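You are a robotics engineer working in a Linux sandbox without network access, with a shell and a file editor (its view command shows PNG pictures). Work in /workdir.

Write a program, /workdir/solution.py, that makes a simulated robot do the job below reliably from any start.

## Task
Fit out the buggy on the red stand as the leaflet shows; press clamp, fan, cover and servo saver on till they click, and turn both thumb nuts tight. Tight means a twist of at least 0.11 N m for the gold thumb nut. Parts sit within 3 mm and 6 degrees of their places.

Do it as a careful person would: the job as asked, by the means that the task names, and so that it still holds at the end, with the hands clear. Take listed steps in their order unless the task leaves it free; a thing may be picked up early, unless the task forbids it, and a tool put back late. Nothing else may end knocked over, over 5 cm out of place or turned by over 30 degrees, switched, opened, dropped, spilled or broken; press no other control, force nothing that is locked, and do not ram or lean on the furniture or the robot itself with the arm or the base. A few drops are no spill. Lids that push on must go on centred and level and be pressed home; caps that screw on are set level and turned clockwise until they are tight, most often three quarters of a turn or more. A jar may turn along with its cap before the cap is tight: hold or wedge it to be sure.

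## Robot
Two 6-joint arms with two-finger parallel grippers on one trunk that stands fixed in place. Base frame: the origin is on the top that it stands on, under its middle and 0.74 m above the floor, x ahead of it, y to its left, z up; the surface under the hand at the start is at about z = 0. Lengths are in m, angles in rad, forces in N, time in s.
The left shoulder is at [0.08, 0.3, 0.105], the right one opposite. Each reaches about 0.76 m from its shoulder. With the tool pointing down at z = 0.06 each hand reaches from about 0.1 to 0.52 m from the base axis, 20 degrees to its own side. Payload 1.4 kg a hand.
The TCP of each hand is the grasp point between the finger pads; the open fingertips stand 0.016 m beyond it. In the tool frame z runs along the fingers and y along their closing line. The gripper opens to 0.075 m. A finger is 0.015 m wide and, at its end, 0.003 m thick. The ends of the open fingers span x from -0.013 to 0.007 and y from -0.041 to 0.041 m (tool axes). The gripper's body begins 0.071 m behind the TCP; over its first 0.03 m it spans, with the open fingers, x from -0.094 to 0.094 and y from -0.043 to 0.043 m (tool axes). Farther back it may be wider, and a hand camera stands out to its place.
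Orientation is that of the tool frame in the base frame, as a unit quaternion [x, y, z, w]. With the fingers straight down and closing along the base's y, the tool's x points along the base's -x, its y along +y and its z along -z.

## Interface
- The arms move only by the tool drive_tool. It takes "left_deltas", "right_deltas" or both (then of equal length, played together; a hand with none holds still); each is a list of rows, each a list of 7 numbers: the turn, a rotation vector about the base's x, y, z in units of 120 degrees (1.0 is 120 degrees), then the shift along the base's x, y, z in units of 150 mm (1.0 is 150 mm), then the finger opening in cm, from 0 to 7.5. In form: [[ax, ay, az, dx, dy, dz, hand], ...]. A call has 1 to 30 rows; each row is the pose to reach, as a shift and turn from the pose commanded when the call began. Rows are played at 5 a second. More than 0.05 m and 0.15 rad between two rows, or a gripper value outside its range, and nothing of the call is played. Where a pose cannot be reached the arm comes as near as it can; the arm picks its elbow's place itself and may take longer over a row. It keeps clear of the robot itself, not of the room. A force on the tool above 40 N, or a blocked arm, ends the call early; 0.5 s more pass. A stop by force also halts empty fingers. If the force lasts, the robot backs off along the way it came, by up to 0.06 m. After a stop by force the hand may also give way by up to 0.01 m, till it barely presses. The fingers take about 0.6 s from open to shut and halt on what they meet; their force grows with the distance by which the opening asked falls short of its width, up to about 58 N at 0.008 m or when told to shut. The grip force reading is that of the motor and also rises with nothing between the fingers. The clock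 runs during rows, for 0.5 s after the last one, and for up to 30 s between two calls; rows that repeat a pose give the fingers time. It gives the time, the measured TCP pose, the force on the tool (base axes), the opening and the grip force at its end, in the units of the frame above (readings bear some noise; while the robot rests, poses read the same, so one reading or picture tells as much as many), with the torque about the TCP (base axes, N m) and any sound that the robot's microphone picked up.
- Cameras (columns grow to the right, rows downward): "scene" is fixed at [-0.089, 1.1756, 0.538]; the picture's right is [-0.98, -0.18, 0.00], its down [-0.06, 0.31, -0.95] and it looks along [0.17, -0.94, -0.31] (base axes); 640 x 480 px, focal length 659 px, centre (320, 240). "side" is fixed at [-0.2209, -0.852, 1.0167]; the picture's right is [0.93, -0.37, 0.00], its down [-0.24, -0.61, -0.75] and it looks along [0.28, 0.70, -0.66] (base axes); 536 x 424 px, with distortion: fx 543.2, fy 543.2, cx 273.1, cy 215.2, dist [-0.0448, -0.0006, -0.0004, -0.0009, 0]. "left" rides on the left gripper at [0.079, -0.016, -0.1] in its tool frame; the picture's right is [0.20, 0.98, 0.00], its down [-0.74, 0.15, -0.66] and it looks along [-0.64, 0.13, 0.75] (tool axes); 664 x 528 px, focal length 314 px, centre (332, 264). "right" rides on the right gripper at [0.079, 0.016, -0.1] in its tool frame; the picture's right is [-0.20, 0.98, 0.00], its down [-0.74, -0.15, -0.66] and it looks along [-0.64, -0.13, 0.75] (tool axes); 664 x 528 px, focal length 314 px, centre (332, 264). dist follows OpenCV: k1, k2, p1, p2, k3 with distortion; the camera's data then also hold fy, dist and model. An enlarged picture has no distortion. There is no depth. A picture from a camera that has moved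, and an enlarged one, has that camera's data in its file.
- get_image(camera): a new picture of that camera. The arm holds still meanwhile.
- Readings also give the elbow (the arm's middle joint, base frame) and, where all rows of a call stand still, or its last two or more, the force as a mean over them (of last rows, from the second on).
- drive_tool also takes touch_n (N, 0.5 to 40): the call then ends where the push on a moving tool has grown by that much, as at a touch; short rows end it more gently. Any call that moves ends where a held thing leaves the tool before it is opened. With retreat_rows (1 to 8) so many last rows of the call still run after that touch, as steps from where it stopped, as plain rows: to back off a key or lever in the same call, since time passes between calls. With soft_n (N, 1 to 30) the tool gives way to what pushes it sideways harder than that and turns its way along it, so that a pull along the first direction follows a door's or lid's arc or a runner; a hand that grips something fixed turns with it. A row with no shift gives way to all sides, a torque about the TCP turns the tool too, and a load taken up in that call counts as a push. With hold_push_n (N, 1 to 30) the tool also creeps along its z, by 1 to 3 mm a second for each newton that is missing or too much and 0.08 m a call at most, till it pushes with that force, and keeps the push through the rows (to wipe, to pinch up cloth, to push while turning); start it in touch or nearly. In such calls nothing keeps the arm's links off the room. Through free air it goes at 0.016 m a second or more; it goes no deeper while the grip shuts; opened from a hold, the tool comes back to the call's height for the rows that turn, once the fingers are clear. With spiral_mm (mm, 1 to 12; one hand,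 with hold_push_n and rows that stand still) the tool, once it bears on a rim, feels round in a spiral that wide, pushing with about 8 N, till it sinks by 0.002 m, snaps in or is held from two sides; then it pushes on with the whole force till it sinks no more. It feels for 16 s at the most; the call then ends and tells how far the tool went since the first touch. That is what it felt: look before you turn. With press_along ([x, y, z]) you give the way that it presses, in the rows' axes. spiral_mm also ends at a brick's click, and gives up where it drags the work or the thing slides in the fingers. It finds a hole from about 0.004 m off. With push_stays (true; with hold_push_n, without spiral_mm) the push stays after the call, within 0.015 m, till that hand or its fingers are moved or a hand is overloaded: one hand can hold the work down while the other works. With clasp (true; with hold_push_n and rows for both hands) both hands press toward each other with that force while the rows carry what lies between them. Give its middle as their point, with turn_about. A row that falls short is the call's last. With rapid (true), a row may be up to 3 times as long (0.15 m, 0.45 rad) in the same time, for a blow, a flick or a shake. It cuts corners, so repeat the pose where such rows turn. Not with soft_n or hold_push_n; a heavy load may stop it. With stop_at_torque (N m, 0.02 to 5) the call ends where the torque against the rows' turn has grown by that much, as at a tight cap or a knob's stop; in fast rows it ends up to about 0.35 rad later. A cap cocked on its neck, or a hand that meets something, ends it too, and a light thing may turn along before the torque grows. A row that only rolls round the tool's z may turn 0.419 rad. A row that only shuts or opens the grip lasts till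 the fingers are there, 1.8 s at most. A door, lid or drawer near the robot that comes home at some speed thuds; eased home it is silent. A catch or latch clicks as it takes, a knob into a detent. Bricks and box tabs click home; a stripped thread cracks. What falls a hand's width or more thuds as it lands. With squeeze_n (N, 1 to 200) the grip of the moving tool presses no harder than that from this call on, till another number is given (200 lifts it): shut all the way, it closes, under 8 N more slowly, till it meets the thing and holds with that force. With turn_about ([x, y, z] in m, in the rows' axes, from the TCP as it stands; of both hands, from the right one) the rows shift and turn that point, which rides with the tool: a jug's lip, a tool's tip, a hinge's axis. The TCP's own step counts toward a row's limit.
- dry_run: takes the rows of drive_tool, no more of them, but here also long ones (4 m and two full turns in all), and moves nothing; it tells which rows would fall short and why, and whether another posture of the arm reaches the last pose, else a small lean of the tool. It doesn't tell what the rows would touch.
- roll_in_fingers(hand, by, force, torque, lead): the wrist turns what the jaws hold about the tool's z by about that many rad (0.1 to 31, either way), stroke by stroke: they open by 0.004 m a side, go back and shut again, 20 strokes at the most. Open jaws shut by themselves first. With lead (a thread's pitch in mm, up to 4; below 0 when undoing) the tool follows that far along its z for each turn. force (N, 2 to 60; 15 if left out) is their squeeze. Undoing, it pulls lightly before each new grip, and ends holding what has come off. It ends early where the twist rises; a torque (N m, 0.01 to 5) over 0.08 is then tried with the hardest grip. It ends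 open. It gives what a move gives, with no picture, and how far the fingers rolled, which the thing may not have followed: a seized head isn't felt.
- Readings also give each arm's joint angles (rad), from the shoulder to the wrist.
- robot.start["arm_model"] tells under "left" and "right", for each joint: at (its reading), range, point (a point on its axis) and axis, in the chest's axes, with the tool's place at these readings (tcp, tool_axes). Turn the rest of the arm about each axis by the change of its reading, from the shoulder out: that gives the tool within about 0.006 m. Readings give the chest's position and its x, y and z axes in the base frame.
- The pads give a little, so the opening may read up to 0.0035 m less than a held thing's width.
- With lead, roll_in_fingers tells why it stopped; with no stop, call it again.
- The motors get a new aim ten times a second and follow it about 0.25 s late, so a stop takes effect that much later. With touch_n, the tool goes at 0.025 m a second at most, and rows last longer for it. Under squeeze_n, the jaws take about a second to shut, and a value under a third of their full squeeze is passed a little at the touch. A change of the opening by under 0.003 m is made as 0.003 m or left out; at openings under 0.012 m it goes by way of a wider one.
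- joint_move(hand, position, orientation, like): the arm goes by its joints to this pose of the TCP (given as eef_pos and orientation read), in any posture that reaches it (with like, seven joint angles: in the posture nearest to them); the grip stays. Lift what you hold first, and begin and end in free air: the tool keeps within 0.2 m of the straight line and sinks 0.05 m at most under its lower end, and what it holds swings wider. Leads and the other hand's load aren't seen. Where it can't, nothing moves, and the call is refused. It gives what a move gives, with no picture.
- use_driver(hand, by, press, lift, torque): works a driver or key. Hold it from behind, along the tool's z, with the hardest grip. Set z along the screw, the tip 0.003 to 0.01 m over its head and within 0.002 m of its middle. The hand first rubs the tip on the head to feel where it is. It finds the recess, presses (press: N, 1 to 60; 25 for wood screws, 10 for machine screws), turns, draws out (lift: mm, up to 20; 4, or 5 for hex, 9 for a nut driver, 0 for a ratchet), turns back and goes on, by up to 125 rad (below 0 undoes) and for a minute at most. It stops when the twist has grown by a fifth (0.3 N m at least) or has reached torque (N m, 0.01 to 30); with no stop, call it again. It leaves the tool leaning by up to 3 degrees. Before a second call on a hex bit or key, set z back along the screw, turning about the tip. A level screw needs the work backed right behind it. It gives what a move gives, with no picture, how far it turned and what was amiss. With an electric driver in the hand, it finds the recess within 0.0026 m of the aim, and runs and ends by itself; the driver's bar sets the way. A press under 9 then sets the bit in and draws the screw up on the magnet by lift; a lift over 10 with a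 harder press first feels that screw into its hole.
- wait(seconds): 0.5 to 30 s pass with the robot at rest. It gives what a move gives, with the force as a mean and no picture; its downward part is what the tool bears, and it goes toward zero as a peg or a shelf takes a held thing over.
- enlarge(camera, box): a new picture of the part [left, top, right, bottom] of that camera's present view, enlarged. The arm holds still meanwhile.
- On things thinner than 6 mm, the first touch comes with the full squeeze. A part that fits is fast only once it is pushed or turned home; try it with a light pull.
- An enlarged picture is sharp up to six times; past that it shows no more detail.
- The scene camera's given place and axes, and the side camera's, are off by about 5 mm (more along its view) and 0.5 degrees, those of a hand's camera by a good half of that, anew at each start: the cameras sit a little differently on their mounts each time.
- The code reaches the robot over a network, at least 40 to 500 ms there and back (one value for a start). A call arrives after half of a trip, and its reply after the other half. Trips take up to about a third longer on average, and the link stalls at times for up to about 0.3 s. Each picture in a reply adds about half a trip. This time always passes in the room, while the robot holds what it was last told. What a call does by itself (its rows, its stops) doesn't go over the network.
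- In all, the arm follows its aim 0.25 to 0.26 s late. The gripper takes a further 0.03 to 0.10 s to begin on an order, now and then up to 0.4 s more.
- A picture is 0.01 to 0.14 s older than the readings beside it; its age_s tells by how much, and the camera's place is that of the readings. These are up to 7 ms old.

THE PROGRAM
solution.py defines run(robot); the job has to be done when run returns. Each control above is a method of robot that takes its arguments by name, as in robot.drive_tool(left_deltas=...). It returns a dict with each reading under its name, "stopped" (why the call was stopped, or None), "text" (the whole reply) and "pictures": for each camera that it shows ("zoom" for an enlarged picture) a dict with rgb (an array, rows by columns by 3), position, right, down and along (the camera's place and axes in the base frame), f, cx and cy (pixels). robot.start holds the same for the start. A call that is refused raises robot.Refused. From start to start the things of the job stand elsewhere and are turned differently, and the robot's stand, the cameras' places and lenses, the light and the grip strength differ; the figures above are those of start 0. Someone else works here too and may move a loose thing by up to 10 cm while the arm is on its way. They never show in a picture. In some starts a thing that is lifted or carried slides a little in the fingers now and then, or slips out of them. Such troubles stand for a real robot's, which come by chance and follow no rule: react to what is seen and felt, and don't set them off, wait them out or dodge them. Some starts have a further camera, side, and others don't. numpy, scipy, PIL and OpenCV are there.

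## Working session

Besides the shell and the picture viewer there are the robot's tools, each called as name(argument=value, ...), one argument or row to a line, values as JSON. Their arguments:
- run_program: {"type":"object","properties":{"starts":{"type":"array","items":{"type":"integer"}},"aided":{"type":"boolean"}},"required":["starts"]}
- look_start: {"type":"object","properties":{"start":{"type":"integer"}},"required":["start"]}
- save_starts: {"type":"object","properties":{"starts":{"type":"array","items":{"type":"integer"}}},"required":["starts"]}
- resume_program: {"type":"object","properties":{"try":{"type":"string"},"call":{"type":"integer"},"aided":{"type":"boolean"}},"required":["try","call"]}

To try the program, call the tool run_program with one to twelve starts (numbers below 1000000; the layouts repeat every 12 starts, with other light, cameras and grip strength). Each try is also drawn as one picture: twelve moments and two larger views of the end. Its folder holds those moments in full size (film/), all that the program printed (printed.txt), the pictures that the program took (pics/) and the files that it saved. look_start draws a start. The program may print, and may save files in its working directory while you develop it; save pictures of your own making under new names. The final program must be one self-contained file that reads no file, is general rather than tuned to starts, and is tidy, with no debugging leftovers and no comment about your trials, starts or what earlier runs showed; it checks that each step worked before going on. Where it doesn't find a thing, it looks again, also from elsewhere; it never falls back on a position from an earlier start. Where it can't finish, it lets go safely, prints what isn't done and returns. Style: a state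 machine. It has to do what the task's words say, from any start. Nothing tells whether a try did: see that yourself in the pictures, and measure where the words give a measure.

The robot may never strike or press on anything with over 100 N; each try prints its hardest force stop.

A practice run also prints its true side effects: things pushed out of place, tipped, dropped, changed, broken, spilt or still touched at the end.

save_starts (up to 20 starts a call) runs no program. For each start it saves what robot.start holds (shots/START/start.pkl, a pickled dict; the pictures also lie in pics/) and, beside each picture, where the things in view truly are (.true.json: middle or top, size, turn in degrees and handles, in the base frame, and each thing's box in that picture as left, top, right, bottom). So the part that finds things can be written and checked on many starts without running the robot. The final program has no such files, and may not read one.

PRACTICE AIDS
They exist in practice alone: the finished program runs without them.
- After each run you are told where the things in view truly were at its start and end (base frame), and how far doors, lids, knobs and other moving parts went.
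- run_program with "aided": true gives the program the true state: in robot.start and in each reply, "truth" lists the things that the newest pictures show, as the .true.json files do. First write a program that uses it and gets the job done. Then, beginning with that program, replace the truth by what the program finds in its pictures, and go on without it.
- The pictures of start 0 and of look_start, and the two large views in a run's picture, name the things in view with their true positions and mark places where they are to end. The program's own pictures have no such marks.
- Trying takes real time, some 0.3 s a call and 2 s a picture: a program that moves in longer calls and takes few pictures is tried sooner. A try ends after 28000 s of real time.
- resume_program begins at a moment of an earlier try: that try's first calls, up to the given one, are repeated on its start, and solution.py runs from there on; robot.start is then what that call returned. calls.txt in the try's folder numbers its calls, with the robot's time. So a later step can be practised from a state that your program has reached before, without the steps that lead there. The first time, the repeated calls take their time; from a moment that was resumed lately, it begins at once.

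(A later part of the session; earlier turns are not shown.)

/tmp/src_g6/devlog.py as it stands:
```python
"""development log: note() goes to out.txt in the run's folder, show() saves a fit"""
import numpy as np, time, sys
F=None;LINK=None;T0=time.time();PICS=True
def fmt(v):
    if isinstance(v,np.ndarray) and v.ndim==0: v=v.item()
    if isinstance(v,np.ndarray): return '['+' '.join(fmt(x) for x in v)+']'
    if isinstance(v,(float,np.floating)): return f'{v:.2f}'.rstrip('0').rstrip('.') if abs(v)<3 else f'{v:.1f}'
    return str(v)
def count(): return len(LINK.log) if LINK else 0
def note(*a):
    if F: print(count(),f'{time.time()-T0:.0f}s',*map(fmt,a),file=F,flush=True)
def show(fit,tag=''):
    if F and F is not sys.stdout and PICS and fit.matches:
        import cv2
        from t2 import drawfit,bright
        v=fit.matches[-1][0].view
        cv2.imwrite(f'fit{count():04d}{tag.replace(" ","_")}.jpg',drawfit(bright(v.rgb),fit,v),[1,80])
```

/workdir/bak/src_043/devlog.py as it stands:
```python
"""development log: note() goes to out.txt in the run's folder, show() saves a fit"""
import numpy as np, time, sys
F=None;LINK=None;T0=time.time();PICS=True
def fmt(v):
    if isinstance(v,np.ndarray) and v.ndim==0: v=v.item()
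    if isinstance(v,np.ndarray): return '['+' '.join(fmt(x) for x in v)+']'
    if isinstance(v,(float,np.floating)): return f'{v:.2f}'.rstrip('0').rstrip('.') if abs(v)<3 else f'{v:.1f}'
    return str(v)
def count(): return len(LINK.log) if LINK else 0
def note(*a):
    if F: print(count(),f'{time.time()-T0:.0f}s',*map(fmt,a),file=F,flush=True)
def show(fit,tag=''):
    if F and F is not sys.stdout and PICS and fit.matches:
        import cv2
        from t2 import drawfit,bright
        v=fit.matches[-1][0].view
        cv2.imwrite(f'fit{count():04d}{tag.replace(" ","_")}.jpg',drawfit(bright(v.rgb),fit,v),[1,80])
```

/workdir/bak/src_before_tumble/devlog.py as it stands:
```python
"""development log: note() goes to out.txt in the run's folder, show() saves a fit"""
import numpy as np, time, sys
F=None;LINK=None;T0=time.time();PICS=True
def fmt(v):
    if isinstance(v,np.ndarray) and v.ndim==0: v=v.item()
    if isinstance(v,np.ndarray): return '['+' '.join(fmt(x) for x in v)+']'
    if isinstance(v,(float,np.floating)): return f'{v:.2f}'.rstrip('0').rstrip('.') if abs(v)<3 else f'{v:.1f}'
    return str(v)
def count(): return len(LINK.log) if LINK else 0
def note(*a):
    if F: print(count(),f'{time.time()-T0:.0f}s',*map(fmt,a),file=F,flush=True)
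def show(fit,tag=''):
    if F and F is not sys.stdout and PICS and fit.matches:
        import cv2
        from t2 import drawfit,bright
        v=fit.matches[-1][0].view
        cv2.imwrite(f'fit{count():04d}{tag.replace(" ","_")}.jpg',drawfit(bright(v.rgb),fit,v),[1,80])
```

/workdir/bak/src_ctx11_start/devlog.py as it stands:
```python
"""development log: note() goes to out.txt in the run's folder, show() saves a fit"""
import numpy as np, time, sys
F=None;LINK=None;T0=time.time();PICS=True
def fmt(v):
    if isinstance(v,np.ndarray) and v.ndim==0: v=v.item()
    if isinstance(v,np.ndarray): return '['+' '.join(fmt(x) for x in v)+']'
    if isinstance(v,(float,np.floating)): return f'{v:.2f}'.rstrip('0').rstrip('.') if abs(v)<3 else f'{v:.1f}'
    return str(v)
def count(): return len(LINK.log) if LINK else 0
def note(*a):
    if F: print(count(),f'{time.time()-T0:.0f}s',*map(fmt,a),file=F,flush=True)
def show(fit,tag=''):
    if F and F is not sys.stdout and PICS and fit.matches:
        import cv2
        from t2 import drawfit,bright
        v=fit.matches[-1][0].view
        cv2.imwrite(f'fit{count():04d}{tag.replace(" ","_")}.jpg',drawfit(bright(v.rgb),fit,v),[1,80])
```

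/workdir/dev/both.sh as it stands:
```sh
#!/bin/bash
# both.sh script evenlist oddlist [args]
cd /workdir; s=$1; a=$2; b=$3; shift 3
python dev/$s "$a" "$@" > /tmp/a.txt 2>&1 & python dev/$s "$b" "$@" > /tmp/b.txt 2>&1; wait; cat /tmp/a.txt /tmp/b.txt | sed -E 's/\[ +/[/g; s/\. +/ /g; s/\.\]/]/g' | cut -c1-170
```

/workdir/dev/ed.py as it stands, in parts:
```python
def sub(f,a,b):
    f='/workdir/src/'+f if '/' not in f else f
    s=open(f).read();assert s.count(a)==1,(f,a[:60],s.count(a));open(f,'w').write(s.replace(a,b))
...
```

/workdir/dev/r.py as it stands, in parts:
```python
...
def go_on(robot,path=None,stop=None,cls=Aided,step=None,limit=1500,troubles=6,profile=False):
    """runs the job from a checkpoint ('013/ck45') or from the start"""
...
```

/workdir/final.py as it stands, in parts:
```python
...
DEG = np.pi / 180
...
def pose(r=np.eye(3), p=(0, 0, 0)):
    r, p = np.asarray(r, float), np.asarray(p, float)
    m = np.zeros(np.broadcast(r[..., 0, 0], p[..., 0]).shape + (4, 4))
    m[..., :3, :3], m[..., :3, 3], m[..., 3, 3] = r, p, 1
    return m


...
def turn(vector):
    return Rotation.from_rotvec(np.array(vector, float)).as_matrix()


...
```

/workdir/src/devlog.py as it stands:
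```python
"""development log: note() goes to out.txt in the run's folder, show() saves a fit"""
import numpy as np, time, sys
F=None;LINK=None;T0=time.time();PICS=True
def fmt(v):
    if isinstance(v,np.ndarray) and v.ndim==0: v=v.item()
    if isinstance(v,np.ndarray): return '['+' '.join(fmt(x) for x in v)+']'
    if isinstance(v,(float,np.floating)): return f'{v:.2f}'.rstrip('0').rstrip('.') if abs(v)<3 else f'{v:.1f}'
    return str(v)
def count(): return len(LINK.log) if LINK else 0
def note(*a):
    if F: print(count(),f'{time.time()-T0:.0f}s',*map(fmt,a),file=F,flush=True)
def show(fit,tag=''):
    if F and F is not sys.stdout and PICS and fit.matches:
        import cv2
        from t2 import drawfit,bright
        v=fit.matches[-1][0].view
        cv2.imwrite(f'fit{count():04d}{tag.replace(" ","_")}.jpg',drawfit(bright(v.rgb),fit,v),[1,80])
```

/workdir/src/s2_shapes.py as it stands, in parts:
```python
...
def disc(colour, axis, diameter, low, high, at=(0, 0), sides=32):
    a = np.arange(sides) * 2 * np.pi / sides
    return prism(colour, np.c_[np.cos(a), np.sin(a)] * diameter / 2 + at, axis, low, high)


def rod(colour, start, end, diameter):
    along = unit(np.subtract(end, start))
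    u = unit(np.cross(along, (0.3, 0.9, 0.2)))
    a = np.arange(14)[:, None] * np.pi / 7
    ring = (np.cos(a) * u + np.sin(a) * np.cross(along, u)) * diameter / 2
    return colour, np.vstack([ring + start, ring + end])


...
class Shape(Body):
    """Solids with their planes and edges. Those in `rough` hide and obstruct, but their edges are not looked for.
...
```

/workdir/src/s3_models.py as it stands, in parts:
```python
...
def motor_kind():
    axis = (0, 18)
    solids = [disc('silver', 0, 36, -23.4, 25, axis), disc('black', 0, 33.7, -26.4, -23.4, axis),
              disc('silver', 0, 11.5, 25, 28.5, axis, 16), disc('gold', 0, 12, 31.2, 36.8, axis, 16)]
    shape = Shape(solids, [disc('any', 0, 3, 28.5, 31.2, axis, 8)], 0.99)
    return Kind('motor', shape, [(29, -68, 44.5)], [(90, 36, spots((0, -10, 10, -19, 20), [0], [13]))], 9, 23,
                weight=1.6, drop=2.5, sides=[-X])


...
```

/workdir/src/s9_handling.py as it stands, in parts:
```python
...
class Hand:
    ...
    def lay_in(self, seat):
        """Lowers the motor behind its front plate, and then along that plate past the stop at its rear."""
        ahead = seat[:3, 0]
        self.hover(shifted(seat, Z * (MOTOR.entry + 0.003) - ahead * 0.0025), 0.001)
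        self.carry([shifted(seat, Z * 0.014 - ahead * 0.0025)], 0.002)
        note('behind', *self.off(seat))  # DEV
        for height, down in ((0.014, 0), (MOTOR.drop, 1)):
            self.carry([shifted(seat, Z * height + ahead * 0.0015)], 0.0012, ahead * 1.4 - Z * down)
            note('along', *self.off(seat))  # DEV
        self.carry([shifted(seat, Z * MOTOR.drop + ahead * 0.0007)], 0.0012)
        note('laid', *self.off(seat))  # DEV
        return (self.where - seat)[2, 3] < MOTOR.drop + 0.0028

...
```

```bash
cd /workdir && python - <<'E'
import sys;sys.path.insert(0,'dev')
from ed import *
sub('src/s2_shapes.py','''def rod(colour, start''','''def chamfered(colour, axis, diameter, low, high, chamfer, at=(0, 0)):
    return colour, np.vstack([disc(colour, axis, diameter - 2 * chamfer, low, high, at)[1],
                              disc(colour, axis, diameter, low + chamfer, high - chamfer, at)[1]])


def rod(colour, start''')
sub('src/s3_models.py','''    solids = [disc('silver', 0, 36, -23.4, 25, axis), disc('black', 0, 33.7, -26.4, -23.4, axis),
              disc('silver', 0, 11.5, 25, 28.5, axis, 16), disc('gold', 0, 12, 31.2, 36.8, axis, 16)]
    shape = Shape(solids, [disc('any', 0, 3, 28.5, 31.2, axis, 8)], 0.99)''','''    solids = [chamfered('silver', 0, 35.8, -24.1, 25.8, 1.2, axis), chamfered('black', 0, 33.1, -27.2, -23, 1.1, axis),
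              disc('silver', 0, 11.5, 25.8, 28.5, axis, 16), disc('gold', 0, 12, 31.2, 36.8, axis, 16)]
    shape = Shape(solids, [disc('any', 0, 3, 28.5, 31.2, axis, 8)])''')
sub('src/s9_handling.py','''        """Lowers the motor behind its front plate, and then along that plate past the stop at its rear."""
        ahead = seat[:3, 0]
''','''        """Lowers the motor behind its front plate, and then along that plate past the stop at its rear, rear end first."""
        ahead, seat = seat[:3, 0], seat @ pose(turn(-Y * DEG))
''')
sub('src/s9_handling.py','MOTOR.drop + 0.0028','MOTOR.drop + 0.0022')
E
cat dev/ed.py; cat dev/z5.py; cd dev && time python z5.py 2>&1 | tail -8
```

```text
def sub(f,a,b):
    f='/workdir/src/'+f if '/' not in f else f
    s=open(f).read();assert s.count(a)==1,(f,a[:60],s.count(a));open(f,'w').write(s.replace(a,b))
def cut(f,a,b,new):
    """replaces from a up to (not including) b; b=None: to the end"""
    f='/workdir/src/'+f if '/' not in f else f
    s=open(f).read();assert s.count(a)==1,(f,a[:60],s.count(a));i=s.index(a);j=len(s) if b is None else s.index(b,i+1);open(f,'w').write(s[:i]+new+s[j:])
from ck import *
from t2 import drawfit,bright
D=pickle.load(open('/tmp/motor.pkl','rb'));seat=MOTOR.seats[0];ims=[]
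for k,(n,P,cam,mount,gap) in enumerate(D):
    v=View(P);oth=[(BUGGY,inv(cam)),(hand_shape(round(gap/MM)),inv(mount))]
    f=Fit([v],MOTOR.shape,inv(cam)@seat,covariance_in(pose(p=MOTOR.shape.middle),[.002]*3+[.02,.02,.06]),oth,(v.f*.015,8,5),None,True)
    print(n,round(f.score,2),(step_of(inv(seat)@cam@f.where)*(1000,1000,1000,57.3,57.3,57.3)).round(2),(cam[:3,3]*1000).round())
    if k in (0,3):
        o=Outline(v,MOTOR.shape,inv(cam)@seat,oth);im=cv2.resize(P['rgb'][...,::-1],None,fx=3,fy=3,interpolation=cv2.INTER_CUBIC);im=(255*(im/255)**.6).astype(np.uint8)
        for p in o.pixels: cv2.circle(im,tuple(np.rint((p+.5)*3-.5).astype(int)),1,(0,0,255),-1)
        lo=(o.pixels.min(0)*3-60).astype(int).clip(0);hi=(o.pixels.max(0)*3+60).astype(int);c=im[lo[1]:hi[1],lo[0]:hi[0]];ims.append(cv2.resize(c,(int(c.shape[1]*900/c.shape[0]),900)))
cv2.imwrite('/workdir/pics/a.png',np.hstack(ims))
58 0.93 [ 0.75  0.89 -0.28 -0.01 -0.16  0.22] [-67. -50. 238.]
59 0.97 [ 0.14 -1.31 -0.3  -0.    0.09  0.06] [-59. -52. 209.]
60 0.95 [ 0.91 -0.62 -0.56  0.02 -0.15  0.1 ] [-57. -53. 234.]
62 0.95 [ 0.57 -0.08 -0.81 -0.01  0.08 -1.33] [-65. -50. 236.]
63 0.91 [ 0.59 -0.12  0.1  -0.09 -0.1   0.01] [-66. -50. 217.]
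64 0.94 [ 0.72 -0.54 -0.34  0.   -0.33  0.08] [-46. -50. 226.]
65 0.96 [ 0.58 -0.46  0.09 -0.07 -0.08 -0.37] [-50. -82. 249.]
67 0.98 [ 0.76 -0.81  0.02  0.02  0.08 -0.01] [-50. -87. 246.]
real	0m2.515s
user	0m2.573s
sys	0m0.492s
```

```bash
cd /workdir && time dev/both.sh g6.py "[0,2,4,6,8,10]" "[1,3,5,7,9,11]" > /tmp/g6.txt; wc /tmp/g6.txt; grep -v "MOVE\|fitted" /tmp/g6.txt | head -70
```

```text
 118  965 5198 /tmp/g6.txt
layout 0
  move motor r 0.7/6>0.5/6 [152 -214] 5s
  move clamp r 2.0/36>2.8/35 [150 -9] 5s
  move cover l 0.0/0>0.0/0 [-150 15] 4s
  move thumb n l 0.0/0>0.0/0 [150 15] 16s
  move strap r 0.0/0>0.0/0 [-25 -235] 4s
  rake receive [5 146] strap l 1.4/24>8.9/24 z 3 by [-102 -27] 4s
  rake receive [-92 120] strap l 1.3/12>4.3/12 z 3 by [-31 0] 5s
  move servo s l 0.0/0>0.0/0 [-142 41] 2s
  move pack r 4.0/0>0.7/0 [-175 65] 4s
  move strap l 0.0/0>0.0/0 [-200 65] 4s
  rake thumb n [-16 -128] strap r 0.8/12>3.7/12 z 3 by [-136 -36] 6s
layout 2
  move clamp r 0.9/0>0.0/0 [100 -235] 4s
  move clamp r 1.6/36>2.7/35 [150 -134] 5s
  move speed c l 1.2/0>0.6/0 [175 165] 4s
  move strap r 0.0/0>0.0/0 [-275 -185] 5s
  rake fan [26 144] strap l 0.7/24>10.7/24 z 3 by [27 15] 8s
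  rake fan [48 157] strap l 1.4/24>10.0/24 z 3 by [-27 15] 7s
  rake fan [26 169] strap l 0.3/12>7.2/12 z 3 by [27 15] 2s
  seat fan l 6.0/0>0.2/0
  rake cover [92 87] strap l 0.2/12>3.8/12 z 3 by [36 -36] 4s
  move servo l 0.0/0>0.0/0 [150 40] 1s
  rake pack [-21 -167] strap r 0.8/12>7.1/12 z 3 by [-141 0] 3s
  move pack r 2.8/12>0.6/12 [175 -210] 8s
layout 4
  move motor r 0.4/12>0.2/12 [-145 -35] 3s
  move clamp r 0.2/6>0.0/6 [175 -185] 2s
  move clamp l 2.2/42>1.4/29 [-250 90] 5s
  move servo r 0.2/12>0.2/12 [-150 -35] 6s
  move receive l 0.2/0>0.2/0 [-250 -160] 5s
  move strap r 0.0/0>0.1/0 [-300 65] 2s
  rake speed c [-132 168] strap l 0.7/24>3.1/24 z 3 by [-38 -66] 1s
  move cover l 1.4/18>0.6/18 [150 15] 4s
  move strap l 0.0/0>0.2/0 [150 40] 4s
  rake pack [-51 -181] strap r 0.5/12>4.7/12 z 3 by [-76 0] 1s
  rake pack [-121 -181] strap r 0.5/12>5.8/12 z 3 by [-30 -8] 9s
  move thumb n r 0.0/0>0.0/0 [-150 15] 13s
  rake thumb n [-76 122] strap l 0.2/0>6.8/0 z 3 by [-49 13] 5s
layout 6
  move motor r 2.4/32>2.3/32 [-195 -12] 4s
  move clamp l 2.3/0>1.7/0 [-150 -35] 3s
  move clamp r 1.6/36>2.5/35 [-149 -35] 5s
  move servo l 0.0/0>0.0/0 [150 40] 2s
  move pack r 1.4/6>0.7/6 [-175 -185] 5s
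  move strap r 0.0/0>0.0/0 [-75 -260] 5s
  rake thumb n [-48 106] strap l 0.2/12>5.3/12 z 3 by [181 0] 6s
  rake thumb n [9 -118] strap r 0.8/12>3.7/12 z 3 by [-175 -47] 4s
layout 8
  rake motor [117 -157] strap r 0.2/12>10.4/12 z 3 by [30 8] 7s
  move motor r 2.6/29>2.0/29 [-171 -57] 3s
  move clamp r 2.0/30>2.4/41 [-276 15] 5s
  rake fan [-201 138] strap l 0.7/24>8.0/24 z 8 by [36 -36] 3s
  move servo l 0.0/6>0.0/6 [150 40] 2s
  move pack r 1.0/6>0.0/6 [-225 -10] 3s
  move thumb n r 0.0/0>0.0/0 [-100 -235] 3s
layout 10
  move clamp r 1.8/6>1.7/6 [125 -235] 3s
  move clamp r 1.6/36>1.5/35 [-224 -160] 4s
  move speed c l 4.5/24>1.3/24 [150 -60] 3s
  move strap r 0.0/0>0.0/0 [-225 -160] 5s
  rake servo [-124 189] strap l 2.3/12>9.6/12 z 3 by [-38 -66] 7s
  move servo l 3.2/6>2.1/6 [-175 65] 3s
  move servo s r 0.2/6>0.0/6 [-150 -2] 2s
  move pack r 1.0/0>0.6/0 [-225 -160] 6s
layout 1
  move motor l 2.0/12>0.2/12 [149 -30] 4s
  move clamp r 1.6/36>1.5/35 [25 -235] 5s
  move fan l 4.6/24>1.2/24 [100 -235] 2s
  move servo s l 1.2/0>1.2/0 [30 -229] 1s
real	6m26.710s
user	11m27.130s
sys	0m2.165s
```

```bash
cd /workdir && tail -50 /tmp/g6.txt; cat src/s8_sighting.py
```

```text
  move fan l 4.6/24>1.2/24 [100 -235] 2s
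  move servo s l 1.2/0>1.2/0 [30 -229] 1s
  rake pack [-146 -103] strap l 0.2/12>5.2/12 z 3 by [-8 -30] 8s
layout 3
  move motor l 0.2/12>0.2/12 [-204 -157] 2s
  move clamp r 5.2/42>2.4/25 [174 -257] 2s
  move clamp r 1.6/36>1.7/35 [-200 -161] 4s
  move receive l 0.1/0>0.0/0 [-200 -110] 5s
  move strap r 1.6/18>1.1/18 [-175 -185] 2s
  rake speed c [42 118] strap l 0.8/24>5.4/24 z 3 by [73 -20] 4s
  rake speed c [110 100] strap l 1.0/12>3.9/12 z 3 by [-0 -31] 4s
  move speed c l 2.5/0>0.6/0 [150 40] 3s
  move servo l 0.4/0>0.0/0 [-175 -60] 2s
  rake pack [28 -179] strap r 0.0/0>8.2/0 z 3 by [-44 -26] 10s
  move pack r 1.9/30>1.1/30 [-200 40] 3s
layout 5
  move clamp l 0.4/0>0.0/0 [-150 -235] 5s
  move clamp l 1.6/36>1.5/35 [-176 -285] 6s
  rake cover [-129 133] strap l 0.2/12>4.8/12 z 3 by [0 51] 2s
  move servo l 0.0/0>0.0/0 [-175 -60] 1s
  rake pack [48 -122] strap r 1.0/24>4.9/24 z 3 by [-175 -47] 3s
  move pack r 0.9/6>0.1/6 [-175 -160] 3s
  rake thumb n [-3 128] strap l 0.2/12>3.9/12 z 3 by [175 47] 4s
  seat thumb n l 5.1/24>3.2/24
layout 7
  move motor l 0.3/6>0.0/6 [-170 -308] 2s
  move clamp l 0.0/6>0.1/6 [175 115] 2s
  move clamp l 1.6/36>1.5/35 [175 116] 4s
  move strap r 0.0/0>0.0/0 [-175 -310] 7s
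  rake receive [-103 27] strap l 1.4/24>5.4/24 z 3 by [-22 -22] 6s
  move cover l 0.8/24>0.7/24 [150 40] 2s
  rake servo s [64 -116] strap l 0.0/0>7.7/0 z 3 by [102 -27] 12s
  move thumb n l 4.4/30>1.3/30 [175 90] 4s
layout 9
  move clamp r 1.0/0>0.3/0 [175 -135] 4s
  move clamp l 1.6/36>1.5/35 [150 -61] 5s
  move cover l 2.4/12>1.1/12 [150 -10] 3s
  move strap r 0.0/0>0.0/0 [-175 -185] 5s
  rake servo s [-131 157] strap l 0.7/24>2.8/24 z 3 by [-38 -66] 2s
  move pack r 0.2/0>0.0/0 [-225 -160] 2s
layout 11
  move clamp r 0.4/12>0.2/12 [-150 -10] 4s
  move clamp l 1.1/30>2.2/41 [-149 40] 7s
  rake speed c [40 -122] strap r 0.8/12>9.5/12 z 3 by [-141 0] 10s
  rake speed c [-95 -122] strap r 0.2/12>4.4/12 z 3 by [-25 44] 3s
  move speed c r 0.1/0>0.0/0 [-150 -35] 4s
  move fan l 1.8/18>0.8/18 [150 190] 3s
  move cover l 1.7/30>1.6/30 [150 190] 3s
  move servo l 1.1/0>1.0/0 [-150 15] 2s
  rake thumb n [114 -132] strap r 0.2/12>2.7/12 z 3 by [51 0] 6s
from s7_grasps import *  # DEV

# ----------------------------------------------------------------------------------------------------------------------
# Sightings: of the fingers, of the buggy, and of parts whose place is roughly known
# ----------------------------------------------------------------------------------------------------------------------
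FAR_HALF = [166, 0, 498, 264]


def zoom_on(arm, points, most=4.0):
    return box_round(apply(inv(arm.tool() @ arm.mount), points), 1.3, most)


def fit_mount(sight):
    """Finds how the camera sits on the hand from where the fingers show."""
    arm, shape, guess = sight.arm, sight.hand[0], inv(camera_mount(sight.arm.hand))
    starts = [best_shift(sight.views[0], shape, shifted(guess, Z * depth * MM), reach=20) for depth in range(-9, 10, 3)]
    fits = [Fit(sight.views, shape, guess, [0.004] * 3 + [0.006] * 3, (), (12, 6, 3, 3), start=where)
            for where, _ in sorted(starts, key=lambda start: -start[1])[:3]]
    fit = max(fits, key=lambda fit: fit.score)
    note('mount', arm.hand, fit.score, step_of(inv(guess) @ fit.where) * 1000)  # DEV
    arm.mount = inv(fit.where)
    sight.camera = arm.tool(sight.q) @ arm.mount
    return fit.score


def fit_buggy(bench, sight):
    """Fits the buggy in a sight and lets the arm learn from it; gives the buggy's pose as the arm believed it, or None."""
    arm, view, guess = sight.arm, sight.views[0], inv(sight.camera)
    others = sight.seen([part.thing for part in bench.parts if part is not arm.load])
    others += [(arm.load.kind.shape, inv(arm.mount) @ arm.held)] if arm.load else []
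    starts = [guess]
    if len(arm.fixes) < 3:
        axis = unit(apply(guess, BUGGY.middle))
        shifts = [best_shift(view, BUGGY, pose(turn(axis * k * 2.5 * DEG)) @ guess, others, 60) for k in range(-4, 5)]
        starts = [where for where, _ in sorted(shifts, key=lambda shift: -shift[1])[:3]]
    elif len(arm.fixes) < 8:
        starts = [best_shift(view, BUGGY, guess, others, 24)[0], guess]
    finest = max(view.f for view in sight.views)
    for start in starts:
        fit = Fit(sight.views, BUGGY, guess, arm.doubt(sight) * 9, others, (0.025 * finest, 0.014 * finest, 6, 3.5), start)
        note('buggy', arm.hand, fit.score, fit.points, step_of(sight.camera @ fit.where) * 1000); show(fit, 'b')  # DEV
        as_believed = fit.points > 400 and np.less(apart(guess, fit.where), (0.003, 0.015)).all()
        if fit.score > (0.42 if as_believed else 0.6) and fit.points > 80:
            arm.learn(sight.q, fit)
            sight.camera = inv(fit.where)
            return arm.tool(sight.q) @ arm.mount @ fit.where
    return None


def free_views(bench, arm, targets, distances, elevations, margin, count):
    """Some postures, drawn by chance, in which the arm's camera faces one of the targets and the arm has room."""
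    azimuths = np.arange(12) * 30 * DEG + bench.random.random()
    cameras = cameras_facing(np.zeros(3), distances, np.radians(elevations), azimuths)
    cameras = shifted(bench.random.choice(cameras, 4000), bench.random.choice(targets, 4000))
    q, reach = arm.solve(cameras @ inv(arm.mount))
    q, space, found = q[reach > 0.06], bench.planned_space(arm, None), []
    for first in range(0, len(q), 100):
        if len(found) < count:
            found += list(q[first:first + 100][space.all(q[first:first + 100]) > margin])
    return found[:count]


def calibrate(bench, arm, fixes):
    """Shows the arm the buggy from several sides, till it knows where its hand truly is; yields the sights."""
    for _ in range(3 * fixes):
        if len(arm.fixes) >= fixes:
            return
        if len(arm.fixes) < 2:
            views = free_views(bench, arm, [Z * 0.05], [0.3, 0.33], [50, 65, 80], 0.05, 30)
        else:
            targets = bench.random.uniform((-0.06, -0.1, 0.05), (0.06, 0.1, 0.05), (30, 3))
            views = free_views(bench, arm, targets, [0.2, 0.24, 0.3], [35, 45, 55, 70, 85], 0.035, 30)
        if views:
            known = np.array([q for q, *_ in arm.fixes] or [arm.q])
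            sign = 1 if arm.fixes else -1
            bench.travel(arm, max(views, key=lambda q: sign * norm(known - q).min()), OPEN)
            sight = arm.look([None, FAR_HALF])
            if not arm.fixes:
                fit_mount(sight)
            if fit_buggy(bench, sight) is not None:
                yield sight
    raise Trouble(f'the {arm.hand} camera does not make out the buggy')


def fit_part(bench, sight, part, spread, search=0.0, shaded=False):
    """Fits a part near its believed pose; the spread is in the world's axes, the search an angle in the picture."""
    view, shape, guess = sight.views[-1], part.kind.shape, inv(sight.camera) @ part.where
    others = sight.seen([thing for thing in bench.things(part) if thing[0].exact])
    middle, fits = pose(part.where[:3, :3].T, shape.middle), []

    def fitted(start, near=guess):
        return Fit([view], shape, near, covariance_in(middle, spread), others, (view.f * 0.015, 8, 5), start, shaded)

    for yaw in (0, -6, 6, -12, 12) if search and part.kind is not NUT else (0,):
        start = guess @ middle @ flat(0, 0, 0, yaw * DEG) @ inv(middle)
        fits.append(fitted(best_shift(view, shape, start, others, view.f * search)[0] if search else start))
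        if fits[-1].score > 0.8:
            break
    fit = max(fits, key=lambda fit: fit.score)
    if search and part.kind in (STRAP, PACK):
        slides = np.arange(0.007, 0.03 if fit.score > 0.85 else 0.075, 0.007)
        fits += [fitted(start, start) for start in fit.where @ flat(0, np.r_[slides, -slides])]
        fit = max(fits, key=lambda other: other.score + 0.01 * (other is fit))
    note('part', part.kind.name, fit.score, fit.points, (sight.camera @ fit.where - part.where)[:3, 3] * 1000, turn_of((sight.camera @ fit.where @ inv(part.where))[:3, :3]) / DEG); show(fit, 'p')  # DEV
    return fit


def fit_placed(bench, sight, part, seat):
    """Fits a part that has been let go on its seat. It may also lie on the rim, with one side or with all."""
    kind, fits = part.kind, []
    rises = [pose(turn(np.cross(side, Z) * kind.rim / (2 * side @ side)), Z * kind.rim / 2) for side in sides(kind)]
    for off in [np.eye(4), pose(p=Z * (kind.drop if kind is NUT else kind.rim))] + rises:
        part.where = seat @ off
        fits.append(fit_part(bench, sight, part, [0.002] * 3 + [0.02, 0.02, 0.06], 0.03 * bool(fits), True))
        if fits[0].score > 0.93:
            break
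    fit = max(fits, key=lambda fit: fit.score + 0.03 * (fit is fits[0]))
    part.where = sight.camera @ fit.where
    return fit


def sides(kind):
    """The middles of those sides of a part that can get caught on a rim."""
    axes = {MOTOR: [X], PACK: [Y], STRAP: [Y], SAVER: [], NUT: []}.get(kind, [X, Y])
    return [sign * axis * (kind.shape.high - kind.shape.low) / 2 for axis in axes for sign in (-1, 1)]


def is_home(kind, where, seat):
    """Whether a part lies flat on its seat."""
    off = inv(seat) @ where
    heights = apply(off, [*sides(kind), np.zeros(3)])[:, 2]
    note('home?', heights.max() * 1000, np.ptp(heights) * 1000, off[:2, 3] * 1000, yaw_of(off) / DEG)  # DEV
    return (max(heights.max(), np.ptp(heights)) < np.clip(0.6 * kind.rim, 0.0024, 0.0036) and norm(off[:2, 3]) < 0.0045
            and (kind is NUT or abs(yaw_of(off)) < 6 * DEG))


def fit_load(bench, sight):
    """Fits the part in the hand. The fingers centre it and square it up along their closing line, but it may have slid."""
    arm, view, shape = sight.arm, sight.views[-1], sight.arm.load.kind.shape
    others = sight.seen([thing for thing in bench.things(arm.load) if thing[0].exact])
    spin, down = 0.1 if arm.load.kind is SAVER else 0.015, unit(-sight.tool[2, :3] * (1, 0, 1))

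    def fitted(slide, tilt, looseness):
        held = pose(p=TIP + slide * down) @ pose(rot(1, tilt)) @ pose(p=-TIP) @ arm.held
        spread = [0.002 * looseness, 0.0004, 0.001 * looseness, 0.012, 0.04 * looseness, spin]
        prior = covariance_in(inv(held) @ pose(p=TIP), spread)
        return Fit([view], shape, inv(arm.mount) @ held, prior, others, (view.f * 0.02, 8, 5), shaded=True)

    fit = fitted(0, 0, 1)
    if fit.score < 0.75:
        tried = [(slide * MM, 0) for slide in (4, 8, 12, 16)] + [(0, tilt * DEG) for tilt in (-25, -12, 12, 25)]
        other = max((fitted(*guess, 2.5) for guess in tried), key=lambda fit: fit.score)
        fit = other if other.score > fit.score + 0.1 else fit
    note('load', arm.load.kind.name, fit.score, fit.points, (arm.mount @ fit.where - arm.held)[:3, 3] * 1000, turn_of((arm.mount @ fit.where @ inv(arm.held))[:3, :3]) / DEG); show(fit, 'l')  # DEV
    return fit
```

```bash
cd /workdir && cp -r src bak/src_047 && cat > solution.py <<'E'
import sys;sys.path.insert(0,'/workdir/dev')
from r import *
def run(robot): go_on(robot,limit=3300,troubles=10)
E
tail -12 dev/r.py; df -h /workdir /tmp | cat; free -m; du -sh runs
```

```text
        job.resumed=1;mend(job);job.link=L
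        if step is not None: job.step=step
    else: L=LogLink(robot);job=cls(L);name='locate'
    cls.stop=staticmethod(stop) if stop else None;L.limit=limit;job.troubles=troubles;cv2.setNumThreads(1)
    if profile:
        import cProfile;pr=cProfile.Profile();pr.enable()
    try: job.run(getattr(job,name))
    except Exception: traceback.print_exc(file=devlog.F)
    finally:
        L.save();note('END cpu',time.process_time(),'step',job.step)
        if profile: pr.dump_stats('prof.bin')
    return job
Filesystem      Size  Used Avail Use% Mounted on
/dev/vda        252G  9.0G   73G  12% /
/dev/vda        252G  9.0G   73G  12% /
               total        used        free      shared  buff/cache   available
Mem:            3984         345        3379          13         511        3639
Swap:              0           0           0
7.1G	runs
```

run_program(
  starts=[87,88,89,90,91,92,93,94,95,96,97,98],
  aided=true,
)

```text
start 87: the program ran to its end; ended at 2200 s after 1115 calls; force stops 0; side effects: none; picture: runs/047_start87/film.png
truly, at the start (base frame, m): silver buggy motor middle [0.49, 0.076, 0.018], turned -179.0 degrees; orange speed controller middle [0.362, 0.163, 0.012], turned -133.0 degrees; purple receiver middle [0.412, 0.23, 0.008], turned -97.0 degrees; red banded servo middle [0.209, 0.221, 0.021], turned -179.0 degrees; long stick pack middle [0.348, -0.134, 0.012], turned 48.0 degrees; blue battery strap middle [0.199, -0.113, 0.007], turned 98.0 degrees; red finned motor clamp middle [0.606, -0.146, 0.013], turned 64.0 degrees; black cooling fan middle [0.482, 0.179, 0.006], turned -144.0 degrees; clear receiver cover middle [0.111, 0.157, 0.01], turned 55.0 degrees; white servo saver middle [0.146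, 0.067, 0.006], turned 165.0 degrees; gold thumb nut middle [0.423, 0.015, 0.006], turned 0.0 degrees; gold thumb nut middle [0.463, -0.11, 0.006], turned -52.0 degrees; boxed shocks middle [0.342, -0.32, 0.011], turned -90.0 degrees; club address label middle [0.5, -0.358, 0.075], turned -90.0 degrees; front right buggy wheel middle [0.407, 0.175, 0.062], turned to -0.0 degrees (shut 0.0, open 360.0); boxed bearings middle [0.392, -0.398, 0.012], turned -90.0 degrees
truly, at the end (base frame, m): silver buggy motor middle [0.353, -0.023, 0.063], turned -1.0 degrees; orange speed controller middle [0.351, 0.027, 0.055], turned -90.0 degrees; purple receiver middle [0.352, 0.076, 0.051], turned -90.0 degrees; red banded servo middle [0.352, 0.12, 0.064], turned -90.0 degrees; long stick pack middle [0.285, 0.045, 0.055], turned -90.0 degrees; blue battery strap middle [0.284, 0.045, 0.074], turned 90.0 degrees; red finned motor clamp middle [0.35, -0.023, 0.077], turned -91.0 degrees; black cooling fan middle [0.351, 0.027, 0.069], turned -180.0 degrees; clear receiver cover middle [0.352, 0.076, 0.053], turned 90.0 degrees; white servo saver middle [0.342, 0.129, 0.086], turned -91.0 degrees; gold thumb nut middle [0.284, -0.035, 0.076], turned -107.0 degrees; gold thumb nut middle [0.284, 0.125, 0.076], turned 130.0 degrees; brown spares carton left bottom flap middle [0.25, -0.535, 0.008], turned to 0.0 degrees (shut 90.0, open 0.0); brown spares carton front bottom flap middle [0.246, -0.565, 0.002], turned to 0.0 degrees (shut 90.0, open 0.0); boxed servo middle [0.242, -0.398, 0.013], turned -90.0 degrees; brown spares carton left wall middle [0.332, -0.535, 0.008], turned to 2.0 degrees (shut 90.0, open 0.0)
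truly, parts that move: front right buggy wheel turns from 0 (shut) to 360 (open) degrees: -0 at the start, -0 to -0 on the way, 0 at the end; front left buggy wheel turns from 0 (shut) to 360 (open) degrees: -0 at the start, -0 to -0 on the way, 0 at the end; rear right buggy wheel turns from 0 (shut) to 360 (open) degrees: -0 at the start, -0 to -0 on the way, 0 at the end; rear left buggy wheel turns from 0 (shut) to 360 (open) degrees: -0 at the start, -0 to -0 on the way, 0 at the end; brown spares carton left bottom flap turns from 90 (shut) to 0 (open) degrees: 0 at the start, 0 to 0 on the way, 0 at the end; brown spares carton front bottom flap turns from 90 (shut) to 0 (open) degrees: 0 at the start, 0 to 0 on the way, 0 at the end; brown spares carton left wall turns from 90 (shut) to 0 (open) degrees: 2 at the start, 2 to 2 on the way, 2 at the end
  406 s: the motor is fitted
  543 s: the clamp is fitted
  980 s: setback, as the left arm stopped: stopped in row 6 (left hand): the held thing left the tool; the commanded pose is now the measured one
 1025 s: the speed controller is fitted
 1077 s: the fan is fitted
 1117 s: the receiver is fitted
 1160 s: the cover is fitted
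 1247 s: the servo is fitted
 1288 s: the servo saver is fitted
 1478 s: the pack is fitted
 1532 s: the strap is fitted
 1880 s: the thumb nut is fitted
 2194 s: the thumb nut is fitted
 2200 s: 12 of 12 parts are fitted

start 88: the program ran to its end; ended at 2932 s after 1354 calls; force stops 0; side effects: buggy strap is still touched; picture: runs/047_start88/film.png
truly, at the start (base frame, m): silver buggy motor middle [0.417, -0.024, 0.018], turned -165.0 degrees; orange speed controller middle [0.138, 0.213, 0.012], turned -74.0 degrees; purple receiver middle [0.193, 0.297, 0.008], turned 110.0 degrees; red banded servo middle [0.112, 0.112, 0.021], turned 19.0 degrees; long stick pack middle [0.219, -0.136, 0.012], turned -152.0 degrees; blue battery strap middle [0.308, -0.226, 0.007], turned 2.0 degrees; red finned motor clamp middle [0.377, -0.158, 0.013], turned -132.0 degrees; black cooling fan middle [0.424, 0.037, 0.006], turned 70.0 degrees; clear receiver cover middle [0.295, 0.213, 0.01], turned -12.0 degrees; white servo saver middle [0.342, 0.301, 0.006], turned 34.0 degrees; gold thumb nut middle [0.194, 0.167, 0.006], turned -55.0 degrees; gold thumb nut middle [0.11, -0.102, 0.006], turned 74.0 degrees; club address label middle [0.45, -0.358, 0.075], turned -90.0 degrees; label feeder middle [0.476, -0.358, 0.038], turned -90.0 degrees; front right buggy wheel middle [0.357, 0.175, 0.062], turned to -0.0 degrees (shut 0.0, open 360.0); boxed shocks middle [0.292, -0.32, 0.011], turned -90.0 degrees
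truly, at the end (base frame, m): silver buggy motor middle [0.302, -0.022, 0.065], turned -1.0 degrees; orange speed controller middle [0.301, 0.029, 0.057], turned 89.0 degrees; purple receiver middle [0.301, 0.077, 0.053], turned -91.0 degrees; red banded servo middle [0.302, 0.122, 0.066], turned -91.0 degrees; long stick pack middle [0.234, 0.048, 0.062], turned -91.0 degrees; blue battery strap middle [0.232, 0.044, 0.093], turned 90.0 degrees; red finned motor clamp middle [0.299, -0.022, 0.08], turned 89.0 degrees; black cooling fan middle [0.302, 0.029, 0.071], turned 179.0 degrees; clear receiver cover middle [0.301, 0.077, 0.055], turned -91.0 degrees; white servo saver middle [0.294, 0.13, 0.089], turned -92.0 degrees; gold thumb nut middle [0.129, 0.185, 0.006], turned -60.0 degrees; gold thumb nut middle [0.11, -0.102, 0.006], turned 74.0 degrees; buggy chassis middle [0.27, 0.056, 0.08], turned -91.0 degrees; rear left buggy wheel middle [0.18, -0.082, 0.073], turned to -93.9 degrees (shut 0.0, open 360.0); front left buggy wheel middle [0.185, 0.178, 0.072], turned to 0.0 degrees (shut 0.0, open 360.0); rear right buggy wheel middle [0.354, -0.085, 0.061], turned to 0.0 degrees (shut 0.0, open 360.0)
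truly, parts that move: front right buggy wheel turns from 0 (shut) to 360 (open) degrees: -0 at the start, -0 to -0 on the way, 0 at the end; front left buggy wheel turns from 0 (shut) to 360 (open) degrees: -0 at the start, -0 to -0 on the way, 0 at the end; rear right buggy wheel turns from 0 (shut) to 360 (open) degrees: -0 at the start, -0 to -0 on the way, 0 at the end; rear left buggy wheel turns from 0 (shut) to 360 (open) degrees: -0 at the start, -93.9 to 7.6 on the way, -93.9 at the end; brown spares carton left bottom flap turns from 90 (shut) to 0 (open) degrees: 0 at the start, 0 to 0 on the way, 0 at the end; brown spares carton left wall turns from 90 (shut) to 0 (open) degrees: 2 at the start, 2 to 2 on the way, 2 at the end; brown spares carton front bottom flap turns from 90 (shut) to 0 (open) degrees: 0 at the start, 0 to 0 on the way, 0 at the end
  418 s: the motor is fitted
  430 s: setback, as the clamp is not where it was
  553 s: the clamp is fitted
  778 s: the speed controller is fitted
  841 s: the fan is fitted
  902 s: the receiver is fitted
 1006 s: the cover is fitted
 1104 s: the servo is fitted
 1169 s: the servo saver is fitted
 1955 s: setback, as the buggy is not where it was
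 2151 s: setback, as the buggy is not where it was
 2238 s: the pack is fitted
 2383 s: setback, as the buggy is not where it was
 2440 s: setback, as the buggy is not where it was
 2515 s: setback, as the buggy is not where it was
 2566 s: setback, as the buggy is not where it was
 2624 s: setback, as the buggy is not where it was
 2764 s: setback, as the buggy is not where it was
 2868 s: setback, as the buggy is not where it was
 2929 s: setback, as the buggy is not where it was

start 89: the program ran to its end; ended at 2508 s after 1089 calls; force stops 0; side effects: none; picture: runs/047_start89/film.png
truly, at the start (base frame, m): silver buggy motor middle [0.143, 0.093, 0.018], turned -133.0 degrees; orange speed controller middle [0.126, 0.421, 0.012], turned 117.0 degrees; purple receiver middle [0.438, 0.422, 0.008], turned 106.0 degrees; red banded servo middle [0.359, 0.453, 0.021], turned 141.0 degrees; long stick pack middle [0.368, 0.073, 0.012], turned -10.0 degrees; blue battery strap middle [0.327, -0.099, 0.007], turned 2.0 degrees; red finned motor clamp middle [0.405, -0.01, 0.013], turned 121.0 degrees; black cooling fan middle [0.138, 0.229, 0.006], turned 86.0 degrees; clear receiver cover middle [0.191, 0.328, 0.01], turned 161.0 degrees; white servo saver middle [0.375, 0.396, 0.006], turned 6.0 degrees; gold thumb nut middle [0.317, 0.323, 0.006], turned -103.0 degrees; gold thumb nut middle [0.419, 0.306, 0.006], turned 128.0 degrees; front right buggy wheel middle [0.407, 0.325, 0.062], turned to -0.0 degrees (shut 0.0, open 360.0); boxed bearings middle [0.392, -0.248, 0.012], turned -90.0 degrees; buggy chassis middle [0.32, 0.204, 0.076], turned -90.0 degrees; club address label middle [0.5, -0.208, 0.075], turned -90.0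 degrees
truly, at the end (base frame, m): silver buggy motor middle [0.353, 0.128, 0.063], turned 0.0 degrees; orange speed controller middle [0.352, 0.178, 0.055], turned 90.0 degrees; purple receiver middle [0.352, 0.226, 0.051], turned -90.0 degrees; red banded servo middle [0.351, 0.271, 0.064], turned -90.0 degrees; long stick pack middle [0.283, 0.196, 0.055], turned -90.0 degrees; blue battery strap middle [0.284, 0.196, 0.074], turned 90.0 degrees; red finned motor clamp middle [0.349, 0.127, 0.077], turned -90.0 degrees; black cooling fan middle [0.352, 0.178, 0.069], turned 180.0 degrees; clear receiver cover middle [0.352, 0.226, 0.053], turned -90.0 degrees; white servo saver middle [0.341, 0.279, 0.086], turned -91.0 degrees; gold thumb nut middle [0.284, 0.275, 0.076], turned -134.0 degrees; gold thumb nut middle [0.283, 0.115, 0.076], turned 75.0 degrees; front left buggy wheel middle [0.233, 0.325, 0.062], turned to -0.0 degrees (shut 0.0, open 360.0); brown spares carton back bottom flap middle [0.246, -0.555, 0.011], turned to 0.0 degrees (shut 90.0, open 0.0); brown spares carton back wall middle [0.332, -0.555, 0.011], turned to 178.0 degrees (shut 90.0, open 0.0); brown spares carton front bottom flap middle [0.246, -0.415, 0.002], turned to 0.0 degrees (shut 90.0, open 0.0)
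truly, parts that move: front right buggy wheel turns from 0 (shut) to 360 (open) degrees: -0 at the start, -0 to -0 on the way, -0 at the end; front left buggy wheel turns from 0 (shut) to 360 (open) degrees: -0 at the start, -0 to -0 on the way, -0 at the end; rear right buggy wheel turns from 0 (shut) to 360 (open) degrees: -0 at the start, -0 to -0 on the way, -0 at the end; rear left buggy wheel turns from 0 (shut) to 360 (open) degrees: -0 at the start, -0 to 4.8 on the way, 4.8 at the end; brown spares carton back bottom flap turns from 90 (shut) to 0 (open) degrees: 0 at the start, 0 to 0 on the way, 0 at the end; brown spares carton back wall turns from 90 (shut) to 0 (open) degrees: 178 at the start, 178 to 178 on the way, 178 at the end; brown spares carton front bottom flap turns from 90 (shut) to 0 (open) degrees: 0 at the start, 0 to 0 on the way, 0 at the end
  371 s: setback, as the motor is not where it was
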